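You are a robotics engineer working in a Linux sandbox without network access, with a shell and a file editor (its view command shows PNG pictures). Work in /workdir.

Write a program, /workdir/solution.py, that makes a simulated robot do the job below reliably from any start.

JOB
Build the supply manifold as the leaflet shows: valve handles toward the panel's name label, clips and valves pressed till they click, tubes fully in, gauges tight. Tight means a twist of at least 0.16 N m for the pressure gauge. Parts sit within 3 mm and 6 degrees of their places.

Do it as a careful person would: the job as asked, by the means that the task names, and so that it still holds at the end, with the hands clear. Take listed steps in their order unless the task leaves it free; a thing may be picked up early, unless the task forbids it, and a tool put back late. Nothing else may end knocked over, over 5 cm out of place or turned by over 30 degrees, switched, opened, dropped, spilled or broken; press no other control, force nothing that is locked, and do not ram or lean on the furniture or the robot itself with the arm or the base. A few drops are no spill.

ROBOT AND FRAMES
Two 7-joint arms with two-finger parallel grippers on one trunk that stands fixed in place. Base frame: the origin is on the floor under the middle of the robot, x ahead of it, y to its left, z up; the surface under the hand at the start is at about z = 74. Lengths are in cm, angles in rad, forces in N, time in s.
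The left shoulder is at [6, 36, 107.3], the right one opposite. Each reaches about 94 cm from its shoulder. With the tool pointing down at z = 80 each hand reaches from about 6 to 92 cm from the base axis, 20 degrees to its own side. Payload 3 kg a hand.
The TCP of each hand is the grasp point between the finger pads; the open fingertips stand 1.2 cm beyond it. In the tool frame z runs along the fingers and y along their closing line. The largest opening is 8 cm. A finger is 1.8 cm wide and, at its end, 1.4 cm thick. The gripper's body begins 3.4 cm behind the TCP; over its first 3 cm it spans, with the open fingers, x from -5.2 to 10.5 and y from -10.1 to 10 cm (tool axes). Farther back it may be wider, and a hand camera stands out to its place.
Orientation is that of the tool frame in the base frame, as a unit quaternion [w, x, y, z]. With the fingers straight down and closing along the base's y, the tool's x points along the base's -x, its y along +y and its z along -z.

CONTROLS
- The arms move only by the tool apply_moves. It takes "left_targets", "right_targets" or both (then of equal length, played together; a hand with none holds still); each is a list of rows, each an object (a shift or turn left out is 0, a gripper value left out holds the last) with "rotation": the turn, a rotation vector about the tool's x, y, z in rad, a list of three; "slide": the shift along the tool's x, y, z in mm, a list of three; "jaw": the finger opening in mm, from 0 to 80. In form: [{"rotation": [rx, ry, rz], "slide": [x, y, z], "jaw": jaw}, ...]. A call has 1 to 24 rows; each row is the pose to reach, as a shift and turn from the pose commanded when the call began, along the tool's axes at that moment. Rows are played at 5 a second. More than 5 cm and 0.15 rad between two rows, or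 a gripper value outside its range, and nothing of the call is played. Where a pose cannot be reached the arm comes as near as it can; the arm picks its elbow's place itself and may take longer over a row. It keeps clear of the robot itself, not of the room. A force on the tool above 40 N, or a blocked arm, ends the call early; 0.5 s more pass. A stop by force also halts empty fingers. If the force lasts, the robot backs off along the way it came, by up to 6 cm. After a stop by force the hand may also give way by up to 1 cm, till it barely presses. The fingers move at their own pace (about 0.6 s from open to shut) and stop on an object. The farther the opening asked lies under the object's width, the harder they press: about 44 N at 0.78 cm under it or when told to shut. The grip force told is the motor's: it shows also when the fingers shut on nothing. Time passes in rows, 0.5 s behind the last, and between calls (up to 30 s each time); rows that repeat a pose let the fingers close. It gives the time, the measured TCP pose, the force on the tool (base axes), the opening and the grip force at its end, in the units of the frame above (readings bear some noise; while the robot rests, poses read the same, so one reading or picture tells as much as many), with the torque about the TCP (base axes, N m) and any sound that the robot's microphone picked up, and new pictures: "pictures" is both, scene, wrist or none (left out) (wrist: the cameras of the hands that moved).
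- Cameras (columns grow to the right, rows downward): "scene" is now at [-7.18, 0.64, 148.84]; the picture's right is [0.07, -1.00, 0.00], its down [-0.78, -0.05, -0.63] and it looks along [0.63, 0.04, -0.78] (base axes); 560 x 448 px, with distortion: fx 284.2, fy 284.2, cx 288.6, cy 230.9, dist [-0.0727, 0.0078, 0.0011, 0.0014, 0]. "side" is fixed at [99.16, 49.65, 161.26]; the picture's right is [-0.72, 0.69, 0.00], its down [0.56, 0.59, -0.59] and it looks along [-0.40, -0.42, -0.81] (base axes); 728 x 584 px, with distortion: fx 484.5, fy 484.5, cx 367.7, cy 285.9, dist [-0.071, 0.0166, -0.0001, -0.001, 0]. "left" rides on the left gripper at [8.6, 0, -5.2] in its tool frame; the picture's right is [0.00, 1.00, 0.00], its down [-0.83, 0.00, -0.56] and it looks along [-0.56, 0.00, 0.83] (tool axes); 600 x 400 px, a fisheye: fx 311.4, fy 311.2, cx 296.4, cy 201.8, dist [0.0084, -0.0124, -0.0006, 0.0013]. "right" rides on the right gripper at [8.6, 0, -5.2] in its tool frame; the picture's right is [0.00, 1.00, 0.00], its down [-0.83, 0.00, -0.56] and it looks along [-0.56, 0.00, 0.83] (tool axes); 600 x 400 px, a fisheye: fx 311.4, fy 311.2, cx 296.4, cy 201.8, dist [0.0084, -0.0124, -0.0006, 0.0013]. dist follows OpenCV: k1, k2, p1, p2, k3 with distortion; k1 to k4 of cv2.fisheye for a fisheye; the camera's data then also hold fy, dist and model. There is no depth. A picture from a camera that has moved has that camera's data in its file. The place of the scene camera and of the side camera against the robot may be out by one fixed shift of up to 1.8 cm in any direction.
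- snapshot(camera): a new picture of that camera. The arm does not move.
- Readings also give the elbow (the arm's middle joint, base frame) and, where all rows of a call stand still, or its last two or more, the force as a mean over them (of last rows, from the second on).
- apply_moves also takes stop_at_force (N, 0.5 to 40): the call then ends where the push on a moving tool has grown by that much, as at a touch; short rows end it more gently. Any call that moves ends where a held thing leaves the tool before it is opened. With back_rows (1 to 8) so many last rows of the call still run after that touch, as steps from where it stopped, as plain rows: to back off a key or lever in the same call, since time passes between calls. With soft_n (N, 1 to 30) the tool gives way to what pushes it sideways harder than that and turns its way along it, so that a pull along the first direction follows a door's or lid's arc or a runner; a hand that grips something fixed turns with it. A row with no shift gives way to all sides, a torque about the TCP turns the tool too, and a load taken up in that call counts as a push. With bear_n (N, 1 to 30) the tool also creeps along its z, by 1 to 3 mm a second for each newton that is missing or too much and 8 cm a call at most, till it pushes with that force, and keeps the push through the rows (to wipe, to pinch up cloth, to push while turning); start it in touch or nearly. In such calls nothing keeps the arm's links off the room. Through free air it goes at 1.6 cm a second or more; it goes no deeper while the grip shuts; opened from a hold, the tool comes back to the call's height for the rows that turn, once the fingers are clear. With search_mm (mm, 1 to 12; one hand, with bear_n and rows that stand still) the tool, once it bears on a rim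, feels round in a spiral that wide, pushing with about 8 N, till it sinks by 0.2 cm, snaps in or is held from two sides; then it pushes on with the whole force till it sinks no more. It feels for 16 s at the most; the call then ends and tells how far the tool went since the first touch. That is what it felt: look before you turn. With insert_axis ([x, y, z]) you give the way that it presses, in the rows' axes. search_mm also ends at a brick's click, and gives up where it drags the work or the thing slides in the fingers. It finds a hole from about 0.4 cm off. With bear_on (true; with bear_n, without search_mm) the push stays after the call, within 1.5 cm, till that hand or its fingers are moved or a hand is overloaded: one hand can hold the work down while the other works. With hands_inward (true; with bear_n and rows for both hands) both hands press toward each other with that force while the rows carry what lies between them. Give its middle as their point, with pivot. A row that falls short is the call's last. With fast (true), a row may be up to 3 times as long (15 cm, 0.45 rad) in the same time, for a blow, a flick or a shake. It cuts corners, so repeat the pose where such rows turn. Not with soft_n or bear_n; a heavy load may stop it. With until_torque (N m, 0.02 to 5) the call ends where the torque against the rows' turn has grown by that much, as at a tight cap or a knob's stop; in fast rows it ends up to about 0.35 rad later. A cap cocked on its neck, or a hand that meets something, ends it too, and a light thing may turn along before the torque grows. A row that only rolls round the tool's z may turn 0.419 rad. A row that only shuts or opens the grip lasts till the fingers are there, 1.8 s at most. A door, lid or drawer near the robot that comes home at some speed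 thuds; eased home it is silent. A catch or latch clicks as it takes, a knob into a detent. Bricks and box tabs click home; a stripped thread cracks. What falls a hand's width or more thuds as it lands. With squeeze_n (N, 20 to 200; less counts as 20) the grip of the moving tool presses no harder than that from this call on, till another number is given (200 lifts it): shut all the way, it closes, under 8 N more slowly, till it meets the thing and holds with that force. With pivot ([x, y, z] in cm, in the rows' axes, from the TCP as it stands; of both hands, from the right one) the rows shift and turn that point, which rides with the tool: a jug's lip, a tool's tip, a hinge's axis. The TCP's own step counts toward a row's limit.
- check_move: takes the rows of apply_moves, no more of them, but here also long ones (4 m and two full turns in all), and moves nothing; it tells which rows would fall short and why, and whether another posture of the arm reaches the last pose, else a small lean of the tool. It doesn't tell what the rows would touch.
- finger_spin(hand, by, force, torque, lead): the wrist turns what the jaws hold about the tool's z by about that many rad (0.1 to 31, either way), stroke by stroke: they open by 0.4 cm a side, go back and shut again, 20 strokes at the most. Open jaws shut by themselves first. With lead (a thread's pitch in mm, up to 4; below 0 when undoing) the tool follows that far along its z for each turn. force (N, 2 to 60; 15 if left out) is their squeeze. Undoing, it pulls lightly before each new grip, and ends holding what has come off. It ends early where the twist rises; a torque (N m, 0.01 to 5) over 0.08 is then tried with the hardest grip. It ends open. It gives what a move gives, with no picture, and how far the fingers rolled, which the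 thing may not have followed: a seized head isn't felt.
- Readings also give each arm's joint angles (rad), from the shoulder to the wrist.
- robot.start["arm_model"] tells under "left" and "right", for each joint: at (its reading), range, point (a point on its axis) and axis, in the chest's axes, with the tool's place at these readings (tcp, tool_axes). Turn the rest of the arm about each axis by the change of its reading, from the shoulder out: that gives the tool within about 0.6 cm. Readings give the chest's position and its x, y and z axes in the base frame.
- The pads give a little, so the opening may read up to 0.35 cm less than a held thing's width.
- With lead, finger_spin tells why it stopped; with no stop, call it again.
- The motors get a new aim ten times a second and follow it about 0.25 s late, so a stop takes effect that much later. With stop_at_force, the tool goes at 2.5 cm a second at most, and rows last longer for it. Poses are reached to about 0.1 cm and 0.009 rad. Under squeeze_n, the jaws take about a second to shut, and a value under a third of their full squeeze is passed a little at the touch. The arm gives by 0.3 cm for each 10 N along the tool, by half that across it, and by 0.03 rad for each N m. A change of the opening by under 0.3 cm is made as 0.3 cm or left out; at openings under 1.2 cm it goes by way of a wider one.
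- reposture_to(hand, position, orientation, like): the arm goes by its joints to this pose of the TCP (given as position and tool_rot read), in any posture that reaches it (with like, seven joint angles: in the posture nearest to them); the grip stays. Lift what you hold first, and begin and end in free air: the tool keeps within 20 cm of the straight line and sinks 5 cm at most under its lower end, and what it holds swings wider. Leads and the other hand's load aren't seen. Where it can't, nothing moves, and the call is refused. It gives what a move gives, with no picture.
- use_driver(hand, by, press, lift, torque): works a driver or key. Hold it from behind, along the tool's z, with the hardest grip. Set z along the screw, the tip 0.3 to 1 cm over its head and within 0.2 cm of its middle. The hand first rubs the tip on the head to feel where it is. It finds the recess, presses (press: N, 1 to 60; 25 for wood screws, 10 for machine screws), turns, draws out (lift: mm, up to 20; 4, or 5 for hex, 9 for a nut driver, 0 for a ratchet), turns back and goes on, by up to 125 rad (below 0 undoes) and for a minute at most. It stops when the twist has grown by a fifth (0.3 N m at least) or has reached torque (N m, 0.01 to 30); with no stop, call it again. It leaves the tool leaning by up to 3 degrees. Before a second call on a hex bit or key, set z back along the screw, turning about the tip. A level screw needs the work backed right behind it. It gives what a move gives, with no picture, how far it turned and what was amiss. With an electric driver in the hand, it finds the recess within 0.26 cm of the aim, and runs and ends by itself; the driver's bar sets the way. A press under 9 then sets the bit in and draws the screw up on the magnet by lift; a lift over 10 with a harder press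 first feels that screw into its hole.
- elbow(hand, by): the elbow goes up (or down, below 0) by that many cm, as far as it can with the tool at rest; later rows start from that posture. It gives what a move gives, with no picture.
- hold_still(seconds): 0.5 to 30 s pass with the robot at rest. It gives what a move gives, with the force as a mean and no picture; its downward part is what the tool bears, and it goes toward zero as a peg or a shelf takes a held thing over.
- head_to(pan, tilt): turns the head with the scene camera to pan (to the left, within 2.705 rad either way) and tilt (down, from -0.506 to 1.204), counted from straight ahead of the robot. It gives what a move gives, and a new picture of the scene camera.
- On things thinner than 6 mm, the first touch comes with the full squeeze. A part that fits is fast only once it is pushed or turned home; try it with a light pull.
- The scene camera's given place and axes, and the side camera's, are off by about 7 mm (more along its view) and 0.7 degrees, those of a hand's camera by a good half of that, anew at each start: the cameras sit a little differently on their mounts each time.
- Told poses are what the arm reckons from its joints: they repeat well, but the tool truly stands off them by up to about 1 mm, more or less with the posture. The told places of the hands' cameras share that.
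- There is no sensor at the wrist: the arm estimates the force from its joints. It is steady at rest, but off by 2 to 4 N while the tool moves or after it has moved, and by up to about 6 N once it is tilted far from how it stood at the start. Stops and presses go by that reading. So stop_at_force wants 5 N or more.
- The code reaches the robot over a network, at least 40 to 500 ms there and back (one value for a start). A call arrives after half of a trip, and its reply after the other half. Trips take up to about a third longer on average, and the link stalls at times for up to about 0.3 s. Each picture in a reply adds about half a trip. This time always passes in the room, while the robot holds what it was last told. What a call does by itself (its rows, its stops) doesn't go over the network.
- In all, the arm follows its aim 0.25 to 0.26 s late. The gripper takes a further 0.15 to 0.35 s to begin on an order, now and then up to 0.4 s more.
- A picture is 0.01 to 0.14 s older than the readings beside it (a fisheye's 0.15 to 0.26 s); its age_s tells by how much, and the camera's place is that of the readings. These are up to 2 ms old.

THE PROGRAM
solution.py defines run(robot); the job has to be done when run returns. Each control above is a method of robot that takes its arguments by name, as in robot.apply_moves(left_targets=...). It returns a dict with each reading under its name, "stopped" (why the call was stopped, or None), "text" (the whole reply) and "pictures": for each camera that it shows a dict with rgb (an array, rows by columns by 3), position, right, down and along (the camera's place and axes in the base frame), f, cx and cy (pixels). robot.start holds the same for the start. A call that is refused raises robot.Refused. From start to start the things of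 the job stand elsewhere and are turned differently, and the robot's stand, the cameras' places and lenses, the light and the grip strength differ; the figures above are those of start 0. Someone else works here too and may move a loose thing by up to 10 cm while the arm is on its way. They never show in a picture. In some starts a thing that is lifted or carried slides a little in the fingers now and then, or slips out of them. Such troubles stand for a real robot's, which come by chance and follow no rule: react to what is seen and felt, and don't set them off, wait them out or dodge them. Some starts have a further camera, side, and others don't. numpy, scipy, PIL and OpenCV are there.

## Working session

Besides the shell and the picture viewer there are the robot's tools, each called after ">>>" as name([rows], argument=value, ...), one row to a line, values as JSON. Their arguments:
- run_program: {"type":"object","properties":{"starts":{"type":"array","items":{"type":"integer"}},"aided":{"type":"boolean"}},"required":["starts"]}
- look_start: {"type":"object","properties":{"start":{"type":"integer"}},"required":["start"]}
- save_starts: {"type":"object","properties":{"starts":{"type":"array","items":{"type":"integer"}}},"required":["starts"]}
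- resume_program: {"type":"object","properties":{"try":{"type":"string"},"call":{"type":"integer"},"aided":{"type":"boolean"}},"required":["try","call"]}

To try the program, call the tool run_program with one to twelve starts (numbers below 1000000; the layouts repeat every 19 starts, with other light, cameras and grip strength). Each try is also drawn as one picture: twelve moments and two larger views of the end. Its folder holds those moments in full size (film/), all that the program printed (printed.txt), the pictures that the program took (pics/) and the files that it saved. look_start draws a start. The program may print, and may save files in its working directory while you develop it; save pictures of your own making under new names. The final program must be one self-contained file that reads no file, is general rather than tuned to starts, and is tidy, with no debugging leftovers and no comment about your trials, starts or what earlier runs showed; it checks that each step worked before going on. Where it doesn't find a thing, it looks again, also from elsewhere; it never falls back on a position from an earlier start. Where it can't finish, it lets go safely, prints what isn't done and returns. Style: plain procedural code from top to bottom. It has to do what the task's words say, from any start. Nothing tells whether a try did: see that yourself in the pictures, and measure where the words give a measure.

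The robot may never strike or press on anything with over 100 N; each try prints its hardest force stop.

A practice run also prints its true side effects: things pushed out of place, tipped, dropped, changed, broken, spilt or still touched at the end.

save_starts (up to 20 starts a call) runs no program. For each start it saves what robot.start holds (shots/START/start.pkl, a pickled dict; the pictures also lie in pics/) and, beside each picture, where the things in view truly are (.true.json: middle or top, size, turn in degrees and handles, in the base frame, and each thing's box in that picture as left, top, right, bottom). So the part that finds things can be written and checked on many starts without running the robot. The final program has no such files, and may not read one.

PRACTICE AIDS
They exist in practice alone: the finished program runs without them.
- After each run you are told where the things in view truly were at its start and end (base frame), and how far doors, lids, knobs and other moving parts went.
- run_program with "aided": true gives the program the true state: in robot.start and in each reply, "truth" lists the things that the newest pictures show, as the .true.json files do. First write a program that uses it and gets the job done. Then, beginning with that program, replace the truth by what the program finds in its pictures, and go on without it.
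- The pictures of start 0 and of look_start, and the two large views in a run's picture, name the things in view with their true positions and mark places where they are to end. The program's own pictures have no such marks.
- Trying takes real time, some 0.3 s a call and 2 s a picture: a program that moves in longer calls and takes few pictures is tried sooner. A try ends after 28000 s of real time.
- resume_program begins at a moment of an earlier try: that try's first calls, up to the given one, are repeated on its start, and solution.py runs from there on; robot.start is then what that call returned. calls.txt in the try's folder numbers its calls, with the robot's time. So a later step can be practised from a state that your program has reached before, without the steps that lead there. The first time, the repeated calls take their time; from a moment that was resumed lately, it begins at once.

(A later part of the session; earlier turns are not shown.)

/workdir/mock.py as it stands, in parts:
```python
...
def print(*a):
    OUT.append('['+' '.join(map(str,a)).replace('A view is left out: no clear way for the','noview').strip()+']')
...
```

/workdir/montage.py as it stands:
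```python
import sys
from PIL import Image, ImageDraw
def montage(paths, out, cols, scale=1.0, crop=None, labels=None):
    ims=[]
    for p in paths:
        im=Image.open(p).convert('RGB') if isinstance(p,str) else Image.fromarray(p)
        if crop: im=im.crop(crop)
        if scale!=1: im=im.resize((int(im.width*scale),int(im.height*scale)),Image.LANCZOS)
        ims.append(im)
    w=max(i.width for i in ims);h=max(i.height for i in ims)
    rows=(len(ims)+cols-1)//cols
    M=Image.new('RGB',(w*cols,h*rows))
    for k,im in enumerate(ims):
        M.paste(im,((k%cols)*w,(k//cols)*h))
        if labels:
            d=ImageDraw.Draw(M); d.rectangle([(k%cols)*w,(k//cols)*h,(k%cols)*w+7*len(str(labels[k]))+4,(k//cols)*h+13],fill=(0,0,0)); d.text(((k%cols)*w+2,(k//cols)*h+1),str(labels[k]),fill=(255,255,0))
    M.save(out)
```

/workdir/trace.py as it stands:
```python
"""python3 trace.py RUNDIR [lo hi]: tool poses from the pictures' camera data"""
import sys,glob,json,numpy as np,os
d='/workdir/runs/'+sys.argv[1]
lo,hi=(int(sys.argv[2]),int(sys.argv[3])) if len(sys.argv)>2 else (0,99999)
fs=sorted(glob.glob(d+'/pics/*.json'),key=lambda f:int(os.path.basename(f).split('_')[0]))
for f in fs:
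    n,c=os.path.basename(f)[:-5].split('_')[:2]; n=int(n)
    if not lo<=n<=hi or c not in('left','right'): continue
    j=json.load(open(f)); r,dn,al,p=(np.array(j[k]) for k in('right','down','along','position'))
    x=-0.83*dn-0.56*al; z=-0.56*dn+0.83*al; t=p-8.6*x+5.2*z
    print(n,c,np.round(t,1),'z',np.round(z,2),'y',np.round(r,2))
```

```bash
cd /workdir; cat > mv2.py <<'E'
import sys,glob,os
from montage import *
import numpy as np
# usage: mv2.py rundir cols scale lo-hi ...
run='runs/'+sys.argv[1]; cols=int(sys.argv[2]); sc=float(sys.argv[3]); fs=[]
for a in sys.argv[4:]:
    lo,hi=(map(int,a.split('-')) if '-' in a else (int(a),int(a)))
    for k in range(lo,hi+1): fs+=[f for f in sorted(glob.glob(f'{run}/pics/{k:03d}_*.png')) if 'side' not in f and 'scene' not in f]
ims=[np.array(Image.open(f).convert('RGB'))[::-1,::-1].copy() for f in fs]
montage(ims,'v/a.png',cols,sc,labels=[os.path.basename(f) for f in fs])
E
python3 mv2.py 024_start514 3 0.8 450-471; python3 trace.py 024_start516 | awk '{print}' | sed -n 95,190p
```

```text
317 left [54.3 -5.  87.7] z [ 0.01  0.03 -1.  ] y [0.87 0.5  0.02]
320 left [54.4 -5.1 85.2] z [ 0.02  0.03 -1.  ] y [0.87 0.5  0.03]
322 left [54.3 -5.1 84.1] z [ 0.01  0.03 -1.  ] y [0.87 0.5  0.03]
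331 left [54.3 -5.1 88.7] z [-0.  0. -1.] y [-0.16 -0.99 -0.  ]
334 left [40.7 34.7 86. ] z [ 0.14  0.01 -0.99] y [ 0.06 -1.    0.  ]
337 left [44.4 35.  85.2] z [-0.56 -0.04 -0.83] y [-0.06  1.    0.  ]
339 left [40.6 30.5 85.1] z [-0.04  0.56 -0.83] y [1.   0.07 0.  ]
342 left [40.  39.  85.1] z [ 0.04 -0.56 -0.83] y [-1.   -0.06 -0.  ]
345 left [37.6 31.5 85.1] z [ 0.37  0.42 -0.83] y [ 0.76 -0.65  0.01]
348 left [60.9 39.7 93.9] z [-0.   -0.01 -1.  ] y [ 0.66 -0.75  0.  ]
350 left [61.  39.7 84. ] z [ 0.   -0.01 -1.  ] y [ 0.66 -0.75  0.01]
355 left [60.9 39.6 84. ] z [-0.01 -0.01 -1.  ] y [ 0.66 -0.75 -0.  ]
357 left [63.3  0.5 90.2] z [ 0.01  0.01 -1.  ] y [ 0.72 -0.7   0.  ]
359 left [63.2  0.4 87.8] z [ 0.    0.01 -1.  ] y [ 0.72 -0.7  -0.  ]
367 left [63.2  0.4 85.5] z [ 0.01  0.01 -1.  ] y [ 0.72 -0.7  -0.  ]
370 left [63.   0.4 90.3] z [ 0.01  0.01 -1.  ] y [ 0.72 -0.7  -0.  ]
371 left [63.   0.4 90.3] z [ 0.01  0.01 -1.  ] y [ 0.72 -0.7  -0.  ]
373 left [63.2  1.7 95.7] z [-0.01  0.14 -0.99] y [ 1.    0.03 -0.01]
377 left [64.6  0.4 95.8] z [ 0.15  0.   -0.99] y [-0. -1. -0.]
379 left [53.9 40.2 94.9] z [ 0.   -0.01 -1.  ] y [ 1.   -0.07  0.  ]
382 left [53.9 40.2 84.9] z [ 0.  0. -1.] y [ 1.   -0.08  0.  ]
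387 left [54.  40.1 84.9] z [ 0.   -0.01 -1.  ] y [ 1.   -0.09  0.  ]
389 left [63.1  5.6 91.3] z [ 0.03  0.01 -1.  ] y [ 1.   -0.01  0.03]
391 left [63.2  5.7 88.7] z [ 0.03  0.02 -1.  ] y [ 1.   -0.01  0.03]
399 left [63.1  5.6 86.3] z [ 0.03  0.02 -1.  ] y [ 1.   -0.01  0.03]
403 left [62.8  5.6 91.2] z [ 0.02  0.02 -1.  ] y [ 1.   -0.01  0.02]
404 left [62.8  5.6 91.2] z [ 0.02  0.02 -1.  ] y [ 1.   -0.01  0.02]
406 left [62.2  6.8 95.8] z [-0.1   0.1  -0.99] y [0.7  0.71 0.  ]
408 left [64.3  6.8 95.7] z [ 0.1   0.1  -0.99] y [ 0.7  -0.72 -0.  ]
412 right [38.8 34.7 89.7] z [ 0.33  0.   -0.94] y [-0.06  1.   -0.02]
414 right [38.8 34.5 79.9] z [ 0.26  0.04 -0.97] y [-0.07  1.    0.02]
419 right [39.8 34.8 80.1] z [ 0.27  0.03 -0.96] y [-0.07  1.    0.01]
428 left [37.1 14.6 95.8] z [-0.02 -0.04 -1.  ] y [-0.84  0.54 -0.  ]
430 left [33.7 20.8 95.9] z [-0.05 -0.   -1.  ] y [ 0.  1. -0.]
433 left [37.1 26.9 96. ] z [-0.02  0.04 -1.  ] y [0.84 0.54 0.01]
435 left [44.2 27.4 95.8] z [ 0.01  0.04 -1.  ] y [ 0.91 -0.41 -0.  ]
437 left [48.4 21.8 95.9] z [ 0.04  0.01 -1.  ] y [ 0.14 -0.99 -0.  ]
440 left [ 42.8  20.8 101. ] z [-0.48 -0.   -0.88] y [-0.  1. -0.]
442 left [ 54.8  32.5 108.2] z [-0.24  0.   -0.97] y [0.01 1.   0.  ]
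444 left [ 56.4  10.6 107.4] z [-0.14  0.05 -0.99] y [ 0.39  0.92 -0.01]
446 left [53.2  0.6 96.2] z [-0.05 -0.07 -1.  ] y [-0.78  0.62 -0.  ]
449 left [50.9  6.8 96.3] z [-0.09  0.01 -1.  ] y [ 0.2   0.98 -0.  ]
451 left [56.7 11.8 96.2] z [-0.01  0.09 -1.  ] y [ 1.    0.07 -0.01]
453 left [63.1  7.7 96.2] z [ 0.09  0.03 -1.  ] y [ 0.34 -0.94 -0.  ]
455 left [66.5 37.7 97.6] z [ 0.05  0.   -1.  ] y [ 0.14 -0.99  0.  ]
457 left [61.6 44.2 97.6] z [ 0.02  0.04 -1.  ] y [ 0.91 -0.42  0.  ]
459 left [53.5 43.5 97.6] z [-0.02  0.04 -1.  ] y [0.84 0.54 0.  ]
461 left [49.7 36.4 97.7] z [-0.05  0.   -1.  ] y [0. 1. 0.]
463 left [53.5 29.4 97.6] z [-0.02 -0.04 -1.  ] y [-0.84  0.55 -0.  ]
465 left [70.1 32.6 96.1] z [-0.29 -0.   -0.96] y [-0.01  1.   -0.  ]
467 left [59.3 46.5 96.2] z [-0.43  0.   -0.9 ] y [ 0.01  1.   -0.  ]
469 left [45.3 36.5 96.2] z [-0.43 -0.   -0.9 ] y [-0.  1.  0.]
471 left [53.3 22.4 96.2] z [-0.43 -0.   -0.9 ] y [ 0.  1. -0.]
474 right [ 54.7 -27.6 108.3] z [-0.24  0.   -0.97] y [0. 1. 0.]
476 right [ 56.3  -5.6 107.4] z [-0.13 -0.05 -0.99] y [-0.38  0.92  0.  ]
478 right [53.   4.4 96.4] z [-0.06  0.07 -1.  ] y [ 0.78  0.62 -0.  ]
480 right [50.8 -1.8 96.3] z [-0.09 -0.02 -1.  ] y [-0.2   0.98  0.  ]
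484 right [56.5 -6.8 96.3] z [-0.01 -0.1  -1.  ] y [-1.    0.07  0.  ]
486 right [63.  -2.6 96.4] z [ 0.09 -0.03 -1.  ] y [-0.34 -0.94 -0.  ]
488 right [ 66.3 -32.6  97.6] z [ 0.05 -0.01 -1.  ] y [-0.15 -0.99  0.  ]
490 right [ 61.5 -39.2  97.7] z [ 0.01 -0.04 -1.  ] y [-0.91 -0.42  0.  ]
492 right [ 53.4 -38.5  97.7] z [-0.02 -0.03 -1.  ] y [-0.84  0.54  0.  ]
494 right [ 49.5 -31.5  97.7] z [-0.04 -0.   -1.  ] y [-0.  1. -0.]
496 right [ 53.5 -24.4  97.7] z [-0.03  0.04 -1.  ] y [ 0.84  0.54 -0.  ]
498 right [ 70.  -27.5  96.2] z [-0.29  0.   -0.96] y [ 0.01  1.   -0.  ]
500 right [ 59.3 -41.5  96.3] z [-0.43 -0.   -0.91] y [-0.  1. -0.]
502 right [ 45.1 -31.6  96.3] z [-0.43 -0.   -0.91] y [-0.  1. -0.]
504 right [ 53.2 -17.5  96.3] z [-0.44  0.01 -0.9 ] y [0.   1.   0.01]
507 left [ 54.7  32.6 108.3] z [-0.24  0.   -0.97] y [-0.  1.  0.]
509 left [ 56.4  10.6 107.3] z [-0.13  0.05 -0.99] y [ 0.39  0.92 -0.  ]
511 left [53.2  0.6 96.2] z [-0.06 -0.07 -1.  ] y [-0.79  0.62 -0.  ]
515 left [50.9  6.8 96.3] z [-0.09  0.02 -1.  ] y [0.21 0.98 0.  ]
517 left [56.7 11.9 96.3] z [-0.01  0.1  -1.  ] y [ 1.    0.07 -0.  ]
519 left [63.   7.6 96.2] z [ 0.09  0.03 -1.  ] y [ 0.34 -0.94  0.  ]
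521 left [66.4 37.6 97.6] z [ 0.05  0.01 -1.  ] y [ 0.14 -0.99 -0.  ]
523 left [61.6 44.1 97.6] z [ 0.02  0.04 -1.  ] y [ 0.91 -0.42 -0.  ]
525 left [53.6 43.6 97.6] z [-0.03  0.03 -1.  ] y [ 0.84  0.54 -0.01]
527 left [49.7 36.5 97.6] z [-0.04  0.   -1.  ] y [0. 1. 0.]
529 left [53.5 29.5 97.6] z [-0.03 -0.04 -1.  ] y [-0.84  0.54  0.  ]
531 left [70.3 32.5 96.1] z [-0.29  0.   -0.96] y [ 0.  1. -0.]
533 left [59.2 46.4 96.3] z [-0.43 -0.   -0.91] y [-0.  1. -0.]
535 left [45.3 36.5 96.2] z [-0.43  0.   -0.9 ] y [ 0.  1. -0.]
537 left [53.3 22.5 96.2] z [-0.43 -0.01 -0.9 ] y [-0.01  1.   -0.  ]
540 right [ 54.6 -27.5 108.3] z [-0.24 -0.   -0.97] y [-0.  1. -0.]
543 right [ 56.4  -5.6 107.4] z [-0.14 -0.05 -0.99] y [-0.38  0.92  0.  ]
545 right [53.1  4.4 96.3] z [-0.06  0.07 -1.  ] y [ 0.78  0.62 -0.  ]
547 right [50.8 -1.7 96.2] z [-0.09 -0.01 -1.  ] y [-0.2   0.98  0.  ]
549 right [56.6 -6.8 96.4] z [-0.  -0.1 -1. ] y [-1.    0.07 -0.  ]
552 right [62.9 -2.7 96.3] z [ 0.08 -0.03 -1.  ] y [-0.34 -0.94  0.  ]
554 right [ 66.3 -32.6  97.7] z [ 0.05 -0.01 -1.  ] y [-0.14 -0.99  0.  ]
556 right [ 61.4 -39.1  97.7] z [ 0.02 -0.04 -1.  ] y [-0.91 -0.41 -0.  ]
558 right [ 53.4 -38.6  97.7] z [-0.02 -0.04 -1.  ] y [-0.84  0.54 -0.  ]
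560 right [ 49.5 -31.5  97.7] z [-0.05 -0.   -1.  ] y [-0.  1. -0.]
562 right [ 53.4 -24.4  97.8] z [-0.02  0.04 -1.  ] y [0.84 0.54 0.  ]
564 right [ 70.2 -27.5  96.2] z [-0.29  0.   -0.96] y [0. 1. 0.]
566 right [ 59.1 -41.5  96.3] z [-0.43 -0.   -0.91] y [-0.  1. -0.]
```

View /workdir/v/a.png

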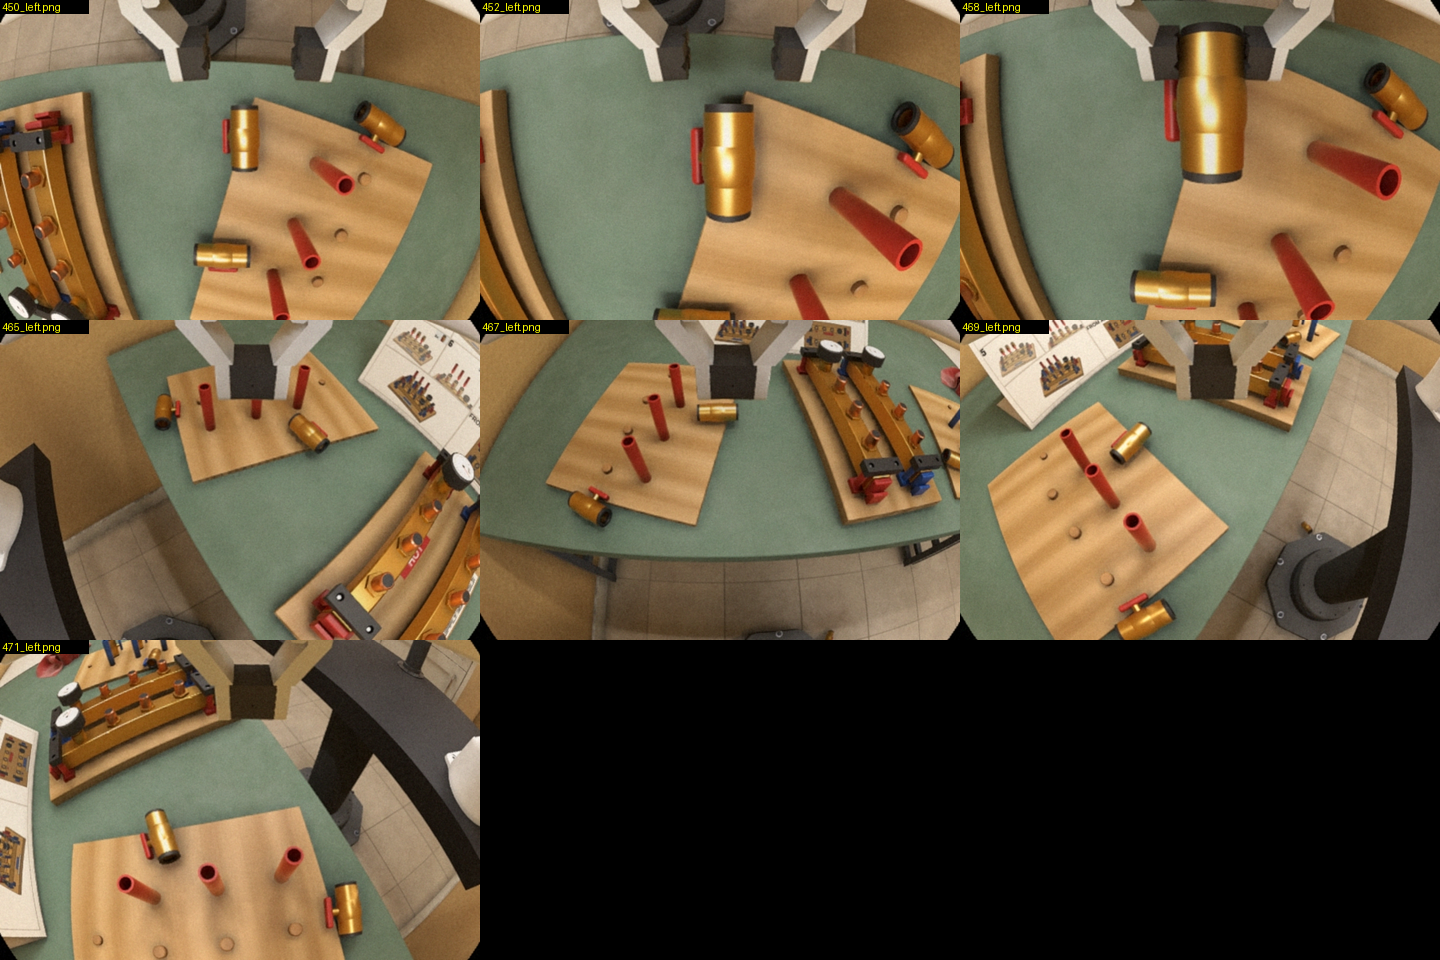

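```bash
cd /workdir; cat > callsof.py <<'E'
"""python3 callsof.py RUNDIR lo hi: the calls round picture numbers"""
import sys,glob,os
d='/workdir/runs/'+sys.argv[1]; lo,hi=int(sys.argv[2]),int(sys.argv[3])
ns=sorted({int(os.path.basename(f).split('_')[0]) for f in glob.glob(d+'/pics/*.json')})[1:]
L=[l.split() for l in open(d+'/calls.txt')]
k=0;on=False;prev=0
for l in L:
    tag=''
    if l[3] in('snapshot','head_to'):
        tag=f'pic {ns[k]}'; on=lo<=ns[k]<hi or ns[k]==hi and 'last'; k+=1
    if on: print(l[0],l[1],f'+{float(l[1])-prev:.1f}',l[3],tag)
    if on=='last': break
    prev=float(l[1])
E
python3 callsof.py 024_start514 452 465; python3 callsof.py 024_start516 414 428; python3 mv2.py 024_start516 3 0.8 412-440
```

```text
405 879.7 +0.1 snapshot pic 452
406 882.4 +2.7 apply_moves 
407 884.1 +1.7 apply_moves 
408 885.7 +1.6 apply_moves 
409 888.0 +2.3 apply_moves 
410 888.1 +0.1 snapshot pic 458
411 889.5 +1.4 apply_moves 
412 891.6 +2.1 apply_moves 
413 893.5 +1.9 apply_moves 
414 895.0 +1.5 apply_moves 
415 898.7 +3.7 apply_moves 
416 902.3 +3.6 apply_moves 
417 902.3 +0.0 snapshot pic 465
367 1004.7 +0.4 snapshot pic 414
368 1007.7 +3.0 apply_moves 
369 1010.0 +2.3 apply_moves 
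370 1012.0 +2.0 apply_moves 
371 1014.7 +2.7 apply_moves 
372 1015.1 +0.4 snapshot pic 419
373 1017.8 +2.7 apply_moves 
374 1019.7 +1.9 apply_moves 
375 1024.7 +5.0 apply_moves 
376 1026.7 +2.0 reposture_to 
377 1030.1 +3.4 apply_moves 
378 1031.9 +1.8 reposture_to 
379 1033.7 +1.8 reposture_to 
380 1034.2 +0.5 snapshot pic 428
```

View /workdir/v/a.png

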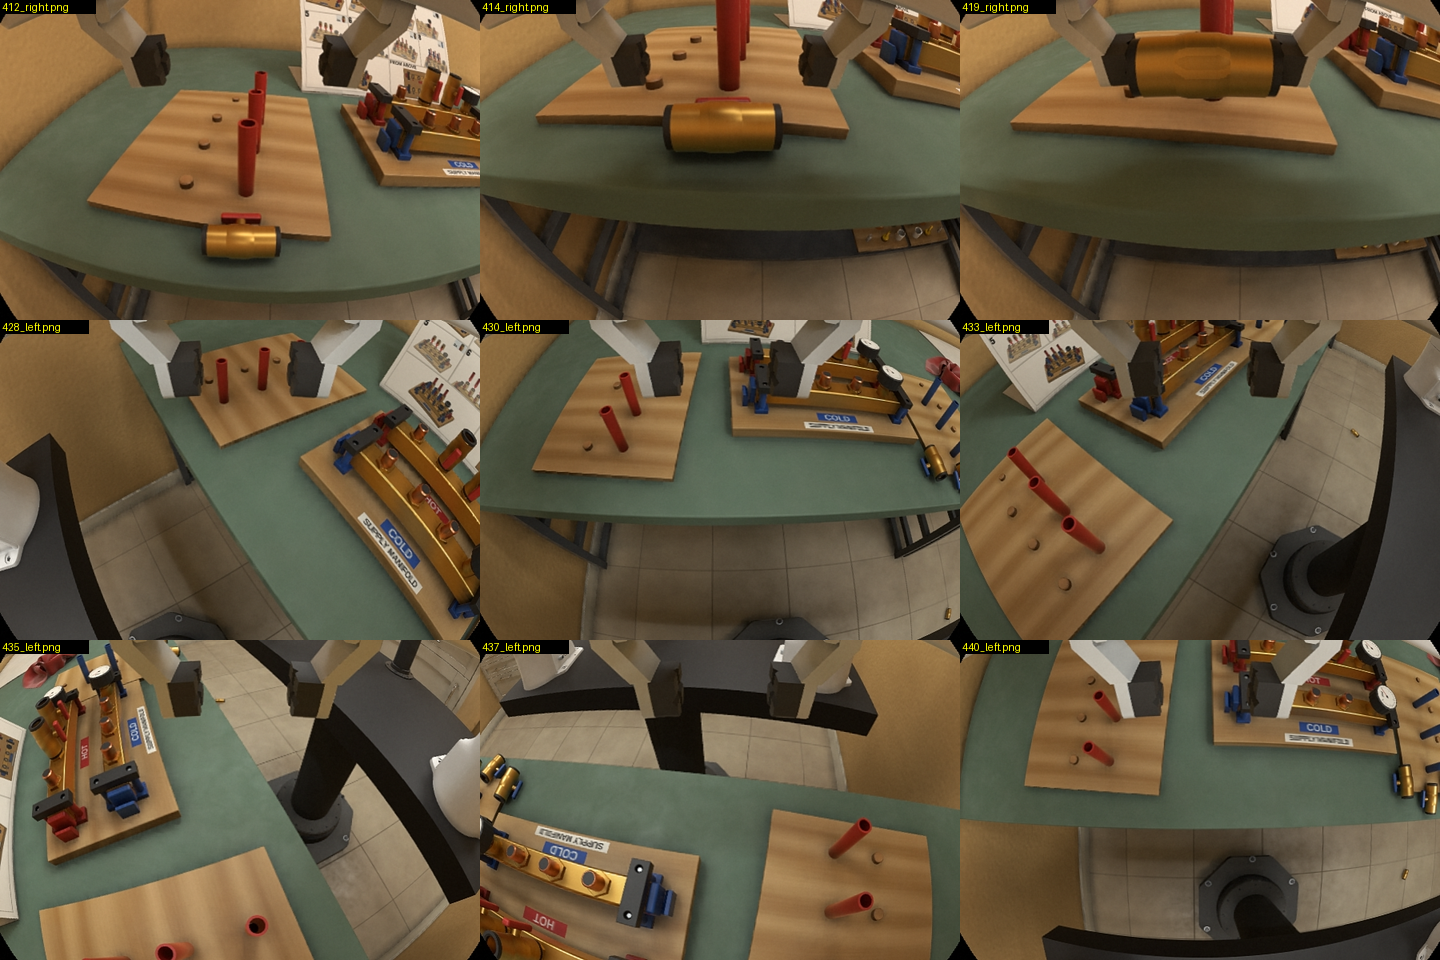

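```bash
cd /workdir; python3 trace.py 024_start515 | awk '$1>380' | head -75
```

```text
382 left [56.9 29.8 90.7] z [-0.05 -0.31 -0.95] y [-0.92 -0.35  0.17]
384 left [56.7 30.  80.7] z [-0.04 -0.33 -0.94] y [-0.93 -0.34  0.16]
390 left [56.6 28.5 81. ] z [-0.05 -0.32 -0.95] y [-0.92 -0.35  0.17]
396 left [57.  15.4 92.3] z [-0.3  -0.1  -0.95] y [ 0.95 -0.1  -0.29]
397 right [57.   5.5 95.3] z [-0.02  0.94 -0.35] y [-0.98 -0.1  -0.19]
403 right [56.9 10.2 93.5] z [-0.02  0.94 -0.35] y [-0.98 -0.1  -0.19]
408 right [61.8 -8.9 90.6] z [-0.  0. -1.] y [0.45 0.89 0.  ]
411 right [61.8 -9.  88.1] z [ 0.01  0.   -1.  ] y [0.44 0.9  0.  ]
419 right [61.8 -9.  85.8] z [ 0.01  0.   -1.  ] y [0.44 0.9  0.01]
422 right [61.7 -9.1 90.6] z [ 0.01 -0.   -1.  ] y [ 0.44  0.9  -0.  ]
423 right [61.7 -9.1 90.6] z [ 0.01 -0.   -1.  ] y [ 0.44  0.9  -0.  ]
427 right [60.4 -9.4 95.9] z [-0.14 -0.05 -0.99] y [-0.33  0.94 -0.  ]
429 right [61.4 -7.6 95.8] z [-0.04  0.14 -0.99] y [0.95 0.31 0.  ]
434 right [36.6 26.  90.9] z [ 0.08 -0.26 -0.96] y [-0.97 -0.25 -0.01]
436 right [36.6 25.9 80.8] z [ 0.11 -0.27 -0.96] y [-0.96 -0.26 -0.04]
442 right [36.9 24.8 81. ] z [ 0.1  -0.27 -0.96] y [-0.96 -0.27 -0.02]
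448 right [ 57.4 -10.7  92.5] z [-0.23  0.18 -0.96] y [-0.94  0.22  0.27]
449 left [60.2 -1.9 95. ] z [-0.31 -0.89 -0.34] y [ 0.94 -0.23 -0.27]
455 left [58.8 -6.3 93.3] z [-0.32 -0.88 -0.35] y [ 0.93 -0.22 -0.28]
460 left [61.5 -3.4 90.6] z [ 0.   -0.01 -1.  ] y [ 0.66  0.75 -0.01]
462 left [61.3 -3.4 88.2] z [ 0.   -0.01 -1.  ] y [ 0.66  0.75 -0.01]
475 left [61.4 -3.4 85.7] z [ 0.01 -0.02 -1.  ] y [ 0.66  0.75 -0.01]
478 left [61.2 -3.3 90.6] z [ 0.01 -0.02 -1.  ] y [ 0.66  0.75 -0.01]
479 left [61.2 -3.3 90.6] z [ 0.01 -0.02 -1.  ] y [ 0.66  0.75 -0.01]
481 left [59.9 -3.6 95.8] z [-0.14 -0.01 -0.99] y [-0.07  1.    0.  ]
483 left [61.2 -2.  95.7] z [-0.01  0.14 -0.99] y [ 1.    0.04 -0.  ]
485 left [58.3 17.6 90.5] z [ 0.01  0.39 -0.92] y [ 1.   -0.04 -0.  ]
487 left [58.4 18.1 80.6] z [ 0.    0.3  -0.95] y [ 1.   -0.04 -0.01]
492 left [58.5 19.2 80.9] z [ 0.01  0.38 -0.93] y [ 1.   -0.04 -0.01]
498 left [ 52.4 -11.8  95.2] z [-0.17 -0.55 -0.82] y [ 0.49 -0.77  0.41]
499 right [ 55.3 -19.4  95.8] z [-0.3   0.95  0.  ] y [ 0.81  0.26 -0.52]
505 right [ 53.7 -14.8  95.7] z [-0.27  0.97  0.01] y [ 0.82  0.23 -0.52]
510 right [60.9  2.2 90.9] z [ 0.28 -0.44 -0.86] y [-0.83 -0.55  0.01]
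512 right [61.2  2.2 88.6] z [ 0.27 -0.44 -0.86] y [-0.84 -0.54  0.01]
514 right [61.1  2.1 88.6] z [ 0.28 -0.44 -0.85] y [-0.84 -0.54  0.  ]
516 right [61.2  2.1 88.8] z [ 0.28 -0.42 -0.86] y [-0.84 -0.54 -0.01]
524 right [61.   2.1 86.3] z [ 0.29 -0.43 -0.86] y [-0.84 -0.54 -0.01]
527 right [59.6  4.2 90.7] z [ 0.29 -0.43 -0.86] y [-0.84 -0.54 -0.01]
528 right [59.6  4.2 90.7] z [ 0.29 -0.43 -0.86] y [-0.84 -0.54 -0.01]
531 right [62.7  1.7 95.9] z [ 0.14 -0.03 -0.99] y [-0.2  -0.98 -0.  ]
534 right [61.   0.5 95.9] z [-0.03 -0.14 -0.99] y [-0.97  0.23 -0.01]
542 right [59.3  4.1 90.7] z [ 0.33 -0.39 -0.86] y [-0.77 -0.63 -0.01]
544 right [62.7  1.8 95.8] z [ 0.15 -0.02 -0.99] y [-0.09 -1.    0.  ]
546 right [61.2  0.5 95.8] z [-0.02 -0.14 -0.99] y [-0.99  0.12  0.01]
550 left [54.8 22.  94.7] z [ 0.  0. -1.] y [0.35 0.94 0.  ]
552 left [55.  21.9 84.8] z [ 0.01 -0.   -1.  ] y [ 0.35  0.94 -0.  ]
557 left [55.  22.  84.8] z [ 0.   -0.01 -1.  ] y [ 0.35  0.94 -0.  ]
560 left [61.6 -8.9 95.1] z [ 0. -0. -1.] y [ 0.54 -0.84  0.  ]
562 left [61.8 -8.7 92.5] z [ 0. -0. -1.] y [ 0.55 -0.84  0.  ]
564 left [61.8 -8.8 92.5] z [ 0.    0.01 -1.  ] y [ 0.55 -0.84 -0.  ]
574 left [61.8 -8.8 90.1] z [ 0.01  0.   -1.  ] y [ 0.55 -0.84  0.  ]
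578 left [61.8 -8.9 95.1] z [ 0.01  0.   -1.  ] y [ 0.55 -0.84  0.  ]
584 right [41.1 21.7 93.4] z [ 0. -0. -1.] y [ 0.44 -0.9   0.  ]
586 right [41.  21.5 83.4] z [-0.01 -0.   -1.  ] y [ 0.45 -0.89 -0.  ]
591 right [41.1 21.5 83.3] z [-0. -0. -1.] y [ 0.44 -0.9   0.  ]
602 left [49.8  1.8 95.9] z [-0.02 -0.04 -1.  ] y [-0.84  0.54 -0.  ]
604 left [46.4  8.1 95.9] z [-0.04 -0.   -1.  ] y [ 0.  1. -0.]
606 left [49.8 14.2 95.9] z [-0.02  0.03 -1.  ] y [ 0.84  0.54 -0.  ]
608 left [56.7 14.7 95.9] z [ 0.01  0.04 -1.  ] y [ 0.91 -0.41 -0.  ]
610 left [61.1  9.  95.8] z [ 0.04  0.01 -1.  ] y [ 0.14 -0.99 -0.01]
613 left [ 55.4   8.  101.2] z [-0.47 -0.   -0.88] y [-0.  1. -0.]
618 right [48.  21.7 93.4] z [ 0.  0. -1.] y [-0.76  0.65  0.  ]
620 right [48.  21.6 83.4] z [ 0.  0. -1.] y [-0.77  0.64  0.  ]
625 right [47.9 21.6 83.4] z [ 0.01  0.   -1.  ] y [-0.76  0.65 -0.01]
634 left [44.9 14.1 95.9] z [-0.03 -0.04 -1.  ] y [-0.84  0.54  0.  ]
636 left [41.7 20.3 95.9] z [-0.05 -0.   -1.  ] y [-0.  1. -0.]
638 left [45.  26.5 95.9] z [-0.02  0.04 -1.  ] y [0.84 0.54 0.  ]
641 left [52.1 26.9 95.9] z [ 0.02  0.04 -1.  ] y [ 0.91 -0.41  0.  ]
643 left [56.2 21.3 95.9] z [ 0.04  0.01 -1.  ] y [ 0.14 -0.99 -0.  ]
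646 left [ 50.7  20.3 101.1] z [-0.47  0.   -0.88] y [0. 1. 0.]
648 left [47.  22.3 90.2] z [-0.24  0.1  -0.97] y [ 0.39  0.92 -0.  ]
650 left [47.1 22.4 80.1] z [-0.24  0.1  -0.97] y [ 0.4   0.92 -0.  ]
655 left [46.2 22.8 80.3] z [-0.25  0.11 -0.96] y [0.4  0.92 0.  ]
659 left [49.3 12.8 90.5] z [-0.48 -0.88 -0.1 ] y [-0.86  0.44  0.25]
660 right [ 49.4   7.4 100.6] z [-0.04  0.43 -0.9 ] y [-0.25  0.87  0.42]
```

View /workdir/runs/024_start515/film.png

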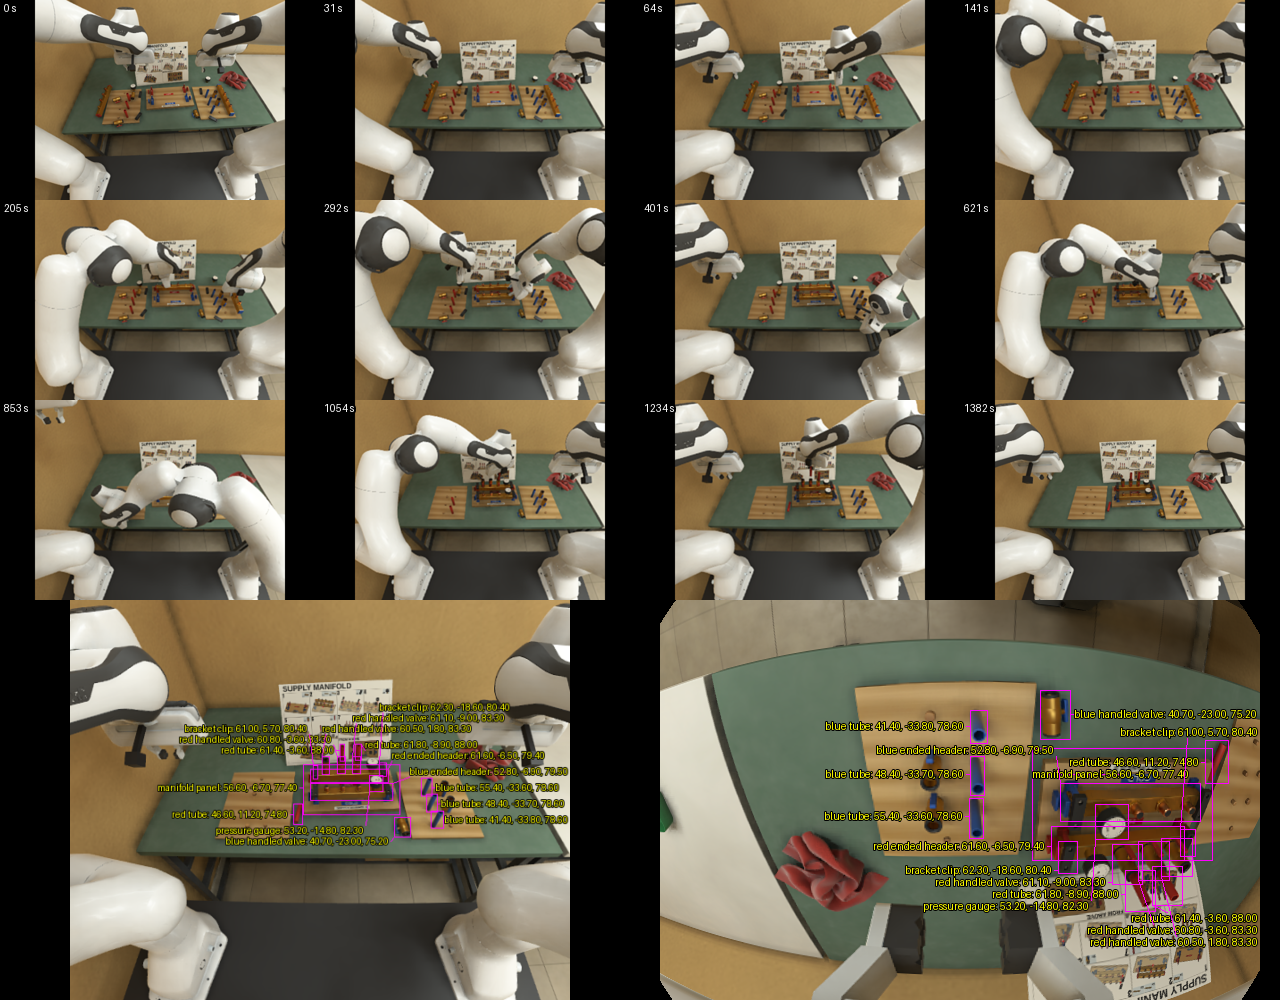

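```bash
cd /workdir; python3 trace.py 024_start515 | awk '$1>654' | head -32; python3 callsof.py 024_start515 586 602;  python3 callsof.py 024_start515 620 634; python3 callsof.py 024_start515 660 690;python3 mv2.py 024_start515 4 0.62 586-604 620-636 650-700
```

```text
655 left [46.2 22.8 80.3] z [-0.25  0.11 -0.96] y [0.4  0.92 0.  ]
659 left [49.3 12.8 90.5] z [-0.48 -0.88 -0.1 ] y [-0.86  0.44  0.25]
660 right [ 49.4   7.4 100.6] z [-0.04  0.43 -0.9 ] y [-0.25  0.87  0.42]
666 right [49.3  9.6 95.9] z [-0.04  0.43 -0.9 ] y [-0.25  0.87  0.43]
672 right [61.3 -3.4 96.3] z [ 0.  0. -1.] y [-0.45 -0.89 -0.  ]
674 right [61.5 -3.5 93.7] z [ 0.01 -0.01 -1.  ] y [-0.45 -0.89  0.  ]
683 right [61.4 -3.6 91.2] z [ 0.02 -0.01 -1.  ] y [-0.45 -0.89 -0.  ]
687 right [61.3 -3.6 96.2] z [ 0.01 -0.01 -1.  ] y [-0.45 -0.89  0.  ]
693 left [42.6  5.2 95.9] z [-0.02 -0.04 -1.  ] y [-0.84  0.54 -0.  ]
695 left [39.1 11.4 95.8] z [-0.05  0.   -1.  ] y [0. 1. 0.]
697 left [42.5 17.5 95.9] z [-0.03  0.04 -1.  ] y [ 0.84  0.54 -0.  ]
699 left [49.6 18.1 95.9] z [ 0.02  0.04 -1.  ] y [ 0.91 -0.41  0.  ]
701 left [53.8 12.3 95.9] z [ 0.04  0.01 -1.  ] y [ 0.14 -0.99 -0.  ]
705 left [ 48.2  11.4 101. ] z [-0.48  0.   -0.88] y [0. 1. 0.]
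707 left [42.6  5.1 96. ] z [-0.03 -0.04 -1.  ] y [-0.84  0.54 -0.  ]
709 left [39.2 11.4 95.8] z [-0.04  0.   -1.  ] y [-0.  1.  0.]
711 left [42.6 17.6 95.9] z [-0.03  0.03 -1.  ] y [ 0.84  0.54 -0.  ]
713 left [49.5 18.  95.9] z [ 0.02  0.04 -1.  ] y [ 0.91 -0.41 -0.  ]
716 left [53.8 12.4 96. ] z [ 0.04  0.01 -1.  ] y [ 0.14 -0.99 -0.  ]
719 left [ 48.2  11.4 101.1] z [-0.47  0.01 -0.88] y [0.   1.   0.01]
721 left [42.5  5.2 96. ] z [-0.03 -0.04 -1.  ] y [-0.84  0.54  0.  ]
724 left [39.2 11.4 95.9] z [-0.05 -0.   -1.  ] y [-0.  1. -0.]
726 left [42.5 17.5 95.9] z [-0.02  0.04 -1.  ] y [0.84 0.54 0.  ]
728 left [49.6 18.1 95.9] z [ 0.01  0.04 -1.  ] y [ 0.91 -0.41 -0.  ]
730 left [53.7 12.4 95.9] z [ 0.05  0.01 -1.  ] y [ 0.14 -0.99  0.  ]
734 left [ 48.2  11.4 101.2] z [-0.47 -0.01 -0.88] y [-0.    1.   -0.01]
736 left [42.6  5.2 95.9] z [-0.02 -0.04 -1.  ] y [-0.84  0.54  0.  ]
738 left [39.1 11.4 95.8] z [-0.05 -0.01 -1.  ] y [-0.    1.   -0.01]
740 left [42.5 17.5 95.9] z [-0.03  0.04 -1.  ] y [ 0.84  0.54 -0.  ]
742 left [49.5 18.  95.9] z [ 0.02  0.04 -1.  ] y [ 0.91 -0.41  0.  ]
744 left [53.9 12.5 95.9] z [ 0.05  0.01 -1.  ] y [ 0.14 -0.99 -0.  ]
748 left [ 48.2  11.4 101.1] z [-0.48 -0.   -0.88] y [-0.  1. -0.]
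534 1085.2 +0.0 snapshot pic 586
535 1087.9 +2.7 apply_moves 
536 1089.8 +1.9 apply_moves 
537 1091.4 +1.6 apply_moves 
538 1093.8 +2.4 apply_moves 
539 1093.8 +0.0 snapshot pic 591
540 1095.3 +1.5 apply_moves 
541 1098.1 +2.8 apply_moves 
542 1100.1 +2.0 apply_moves 
543 1101.6 +1.5 apply_moves 
544 1104.8 +3.2 apply_moves 
545 1107.8 +3.0 apply_moves 
546 1111.5 +3.7 apply_moves 
547 1112.9 +1.4 reposture_to 
548 1114.1 +1.2 reposture_to 
549 1114.2 +0.1 snapshot pic 602
567 1146.2 +0.0 snapshot pic 620
568 1148.9 +2.7 apply_moves 
569 1150.8 +1.9 apply_moves 
570 1152.4 +1.6 apply_moves 
571 1154.8 +2.4 apply_moves 
572 1154.8 +0.0 snapshot pic 625
573 1156.2 +1.4 apply_moves 
574 1158.2 +2.0 apply_moves 
575 1159.7 +1.5 apply_moves 
576 1163.8 +4.1 apply_moves 
577 1165.2 +1.4 reposture_to 
578 1168.6 +3.4 apply_moves 
579 1170.1 +1.5 reposture_to 
580 1170.2 +0.1 snapshot pic 634
606 1212.5 +0.1 snapshot pic 660
607 1215.5 +3.0 apply_moves 
608 1217.5 +2.0 apply_moves 
609 1219.0 +1.5 apply_moves 
610 1221.0 +2.0 apply_moves 
611 1224.0 +3.0 apply_moves 
612 1224.0 +0.0 snapshot pic 666
613 1228.1 +4.1 apply_moves 
614 1229.1 +1.0 apply_moves 
615 1233.9 +4.8 apply_moves 
616 1235.3 +1.4 reposture_to 
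617 1235.3 +0.0 snapshot pic 672
618 1237.4 +2.1 apply_moves 
619 1237.5 +0.1 snapshot pic 674
620 1240.0 +2.5 apply_moves 
621 1240.9 +0.9 apply_moves 
622 1242.0 +1.1 apply_moves 
623 1242.9 +0.9 apply_moves 
624 1243.9 +1.0 apply_moves 
625 1244.9 +1.0 apply_moves 
626 1245.8 +0.9 apply_moves 
627 1246.8 +1.0 apply_moves 
628 1246.9 +0.1 snapshot pic 683
629 1249.3 +2.4 apply_moves 
630 1251.3 +2.0 apply_moves 
631 1252.3 +1.0 apply_moves 
632 1252.3 +0.0 snapshot pic 687
633 1256.5 +4.2 apply_moves 
634 1259.5 +3.0 apply_moves 
635 1262.1 +2.6 apply_moves 
636 1263.5 +1.4 reposture_to 
637 1264.8 +1.3 reposture_to 
```

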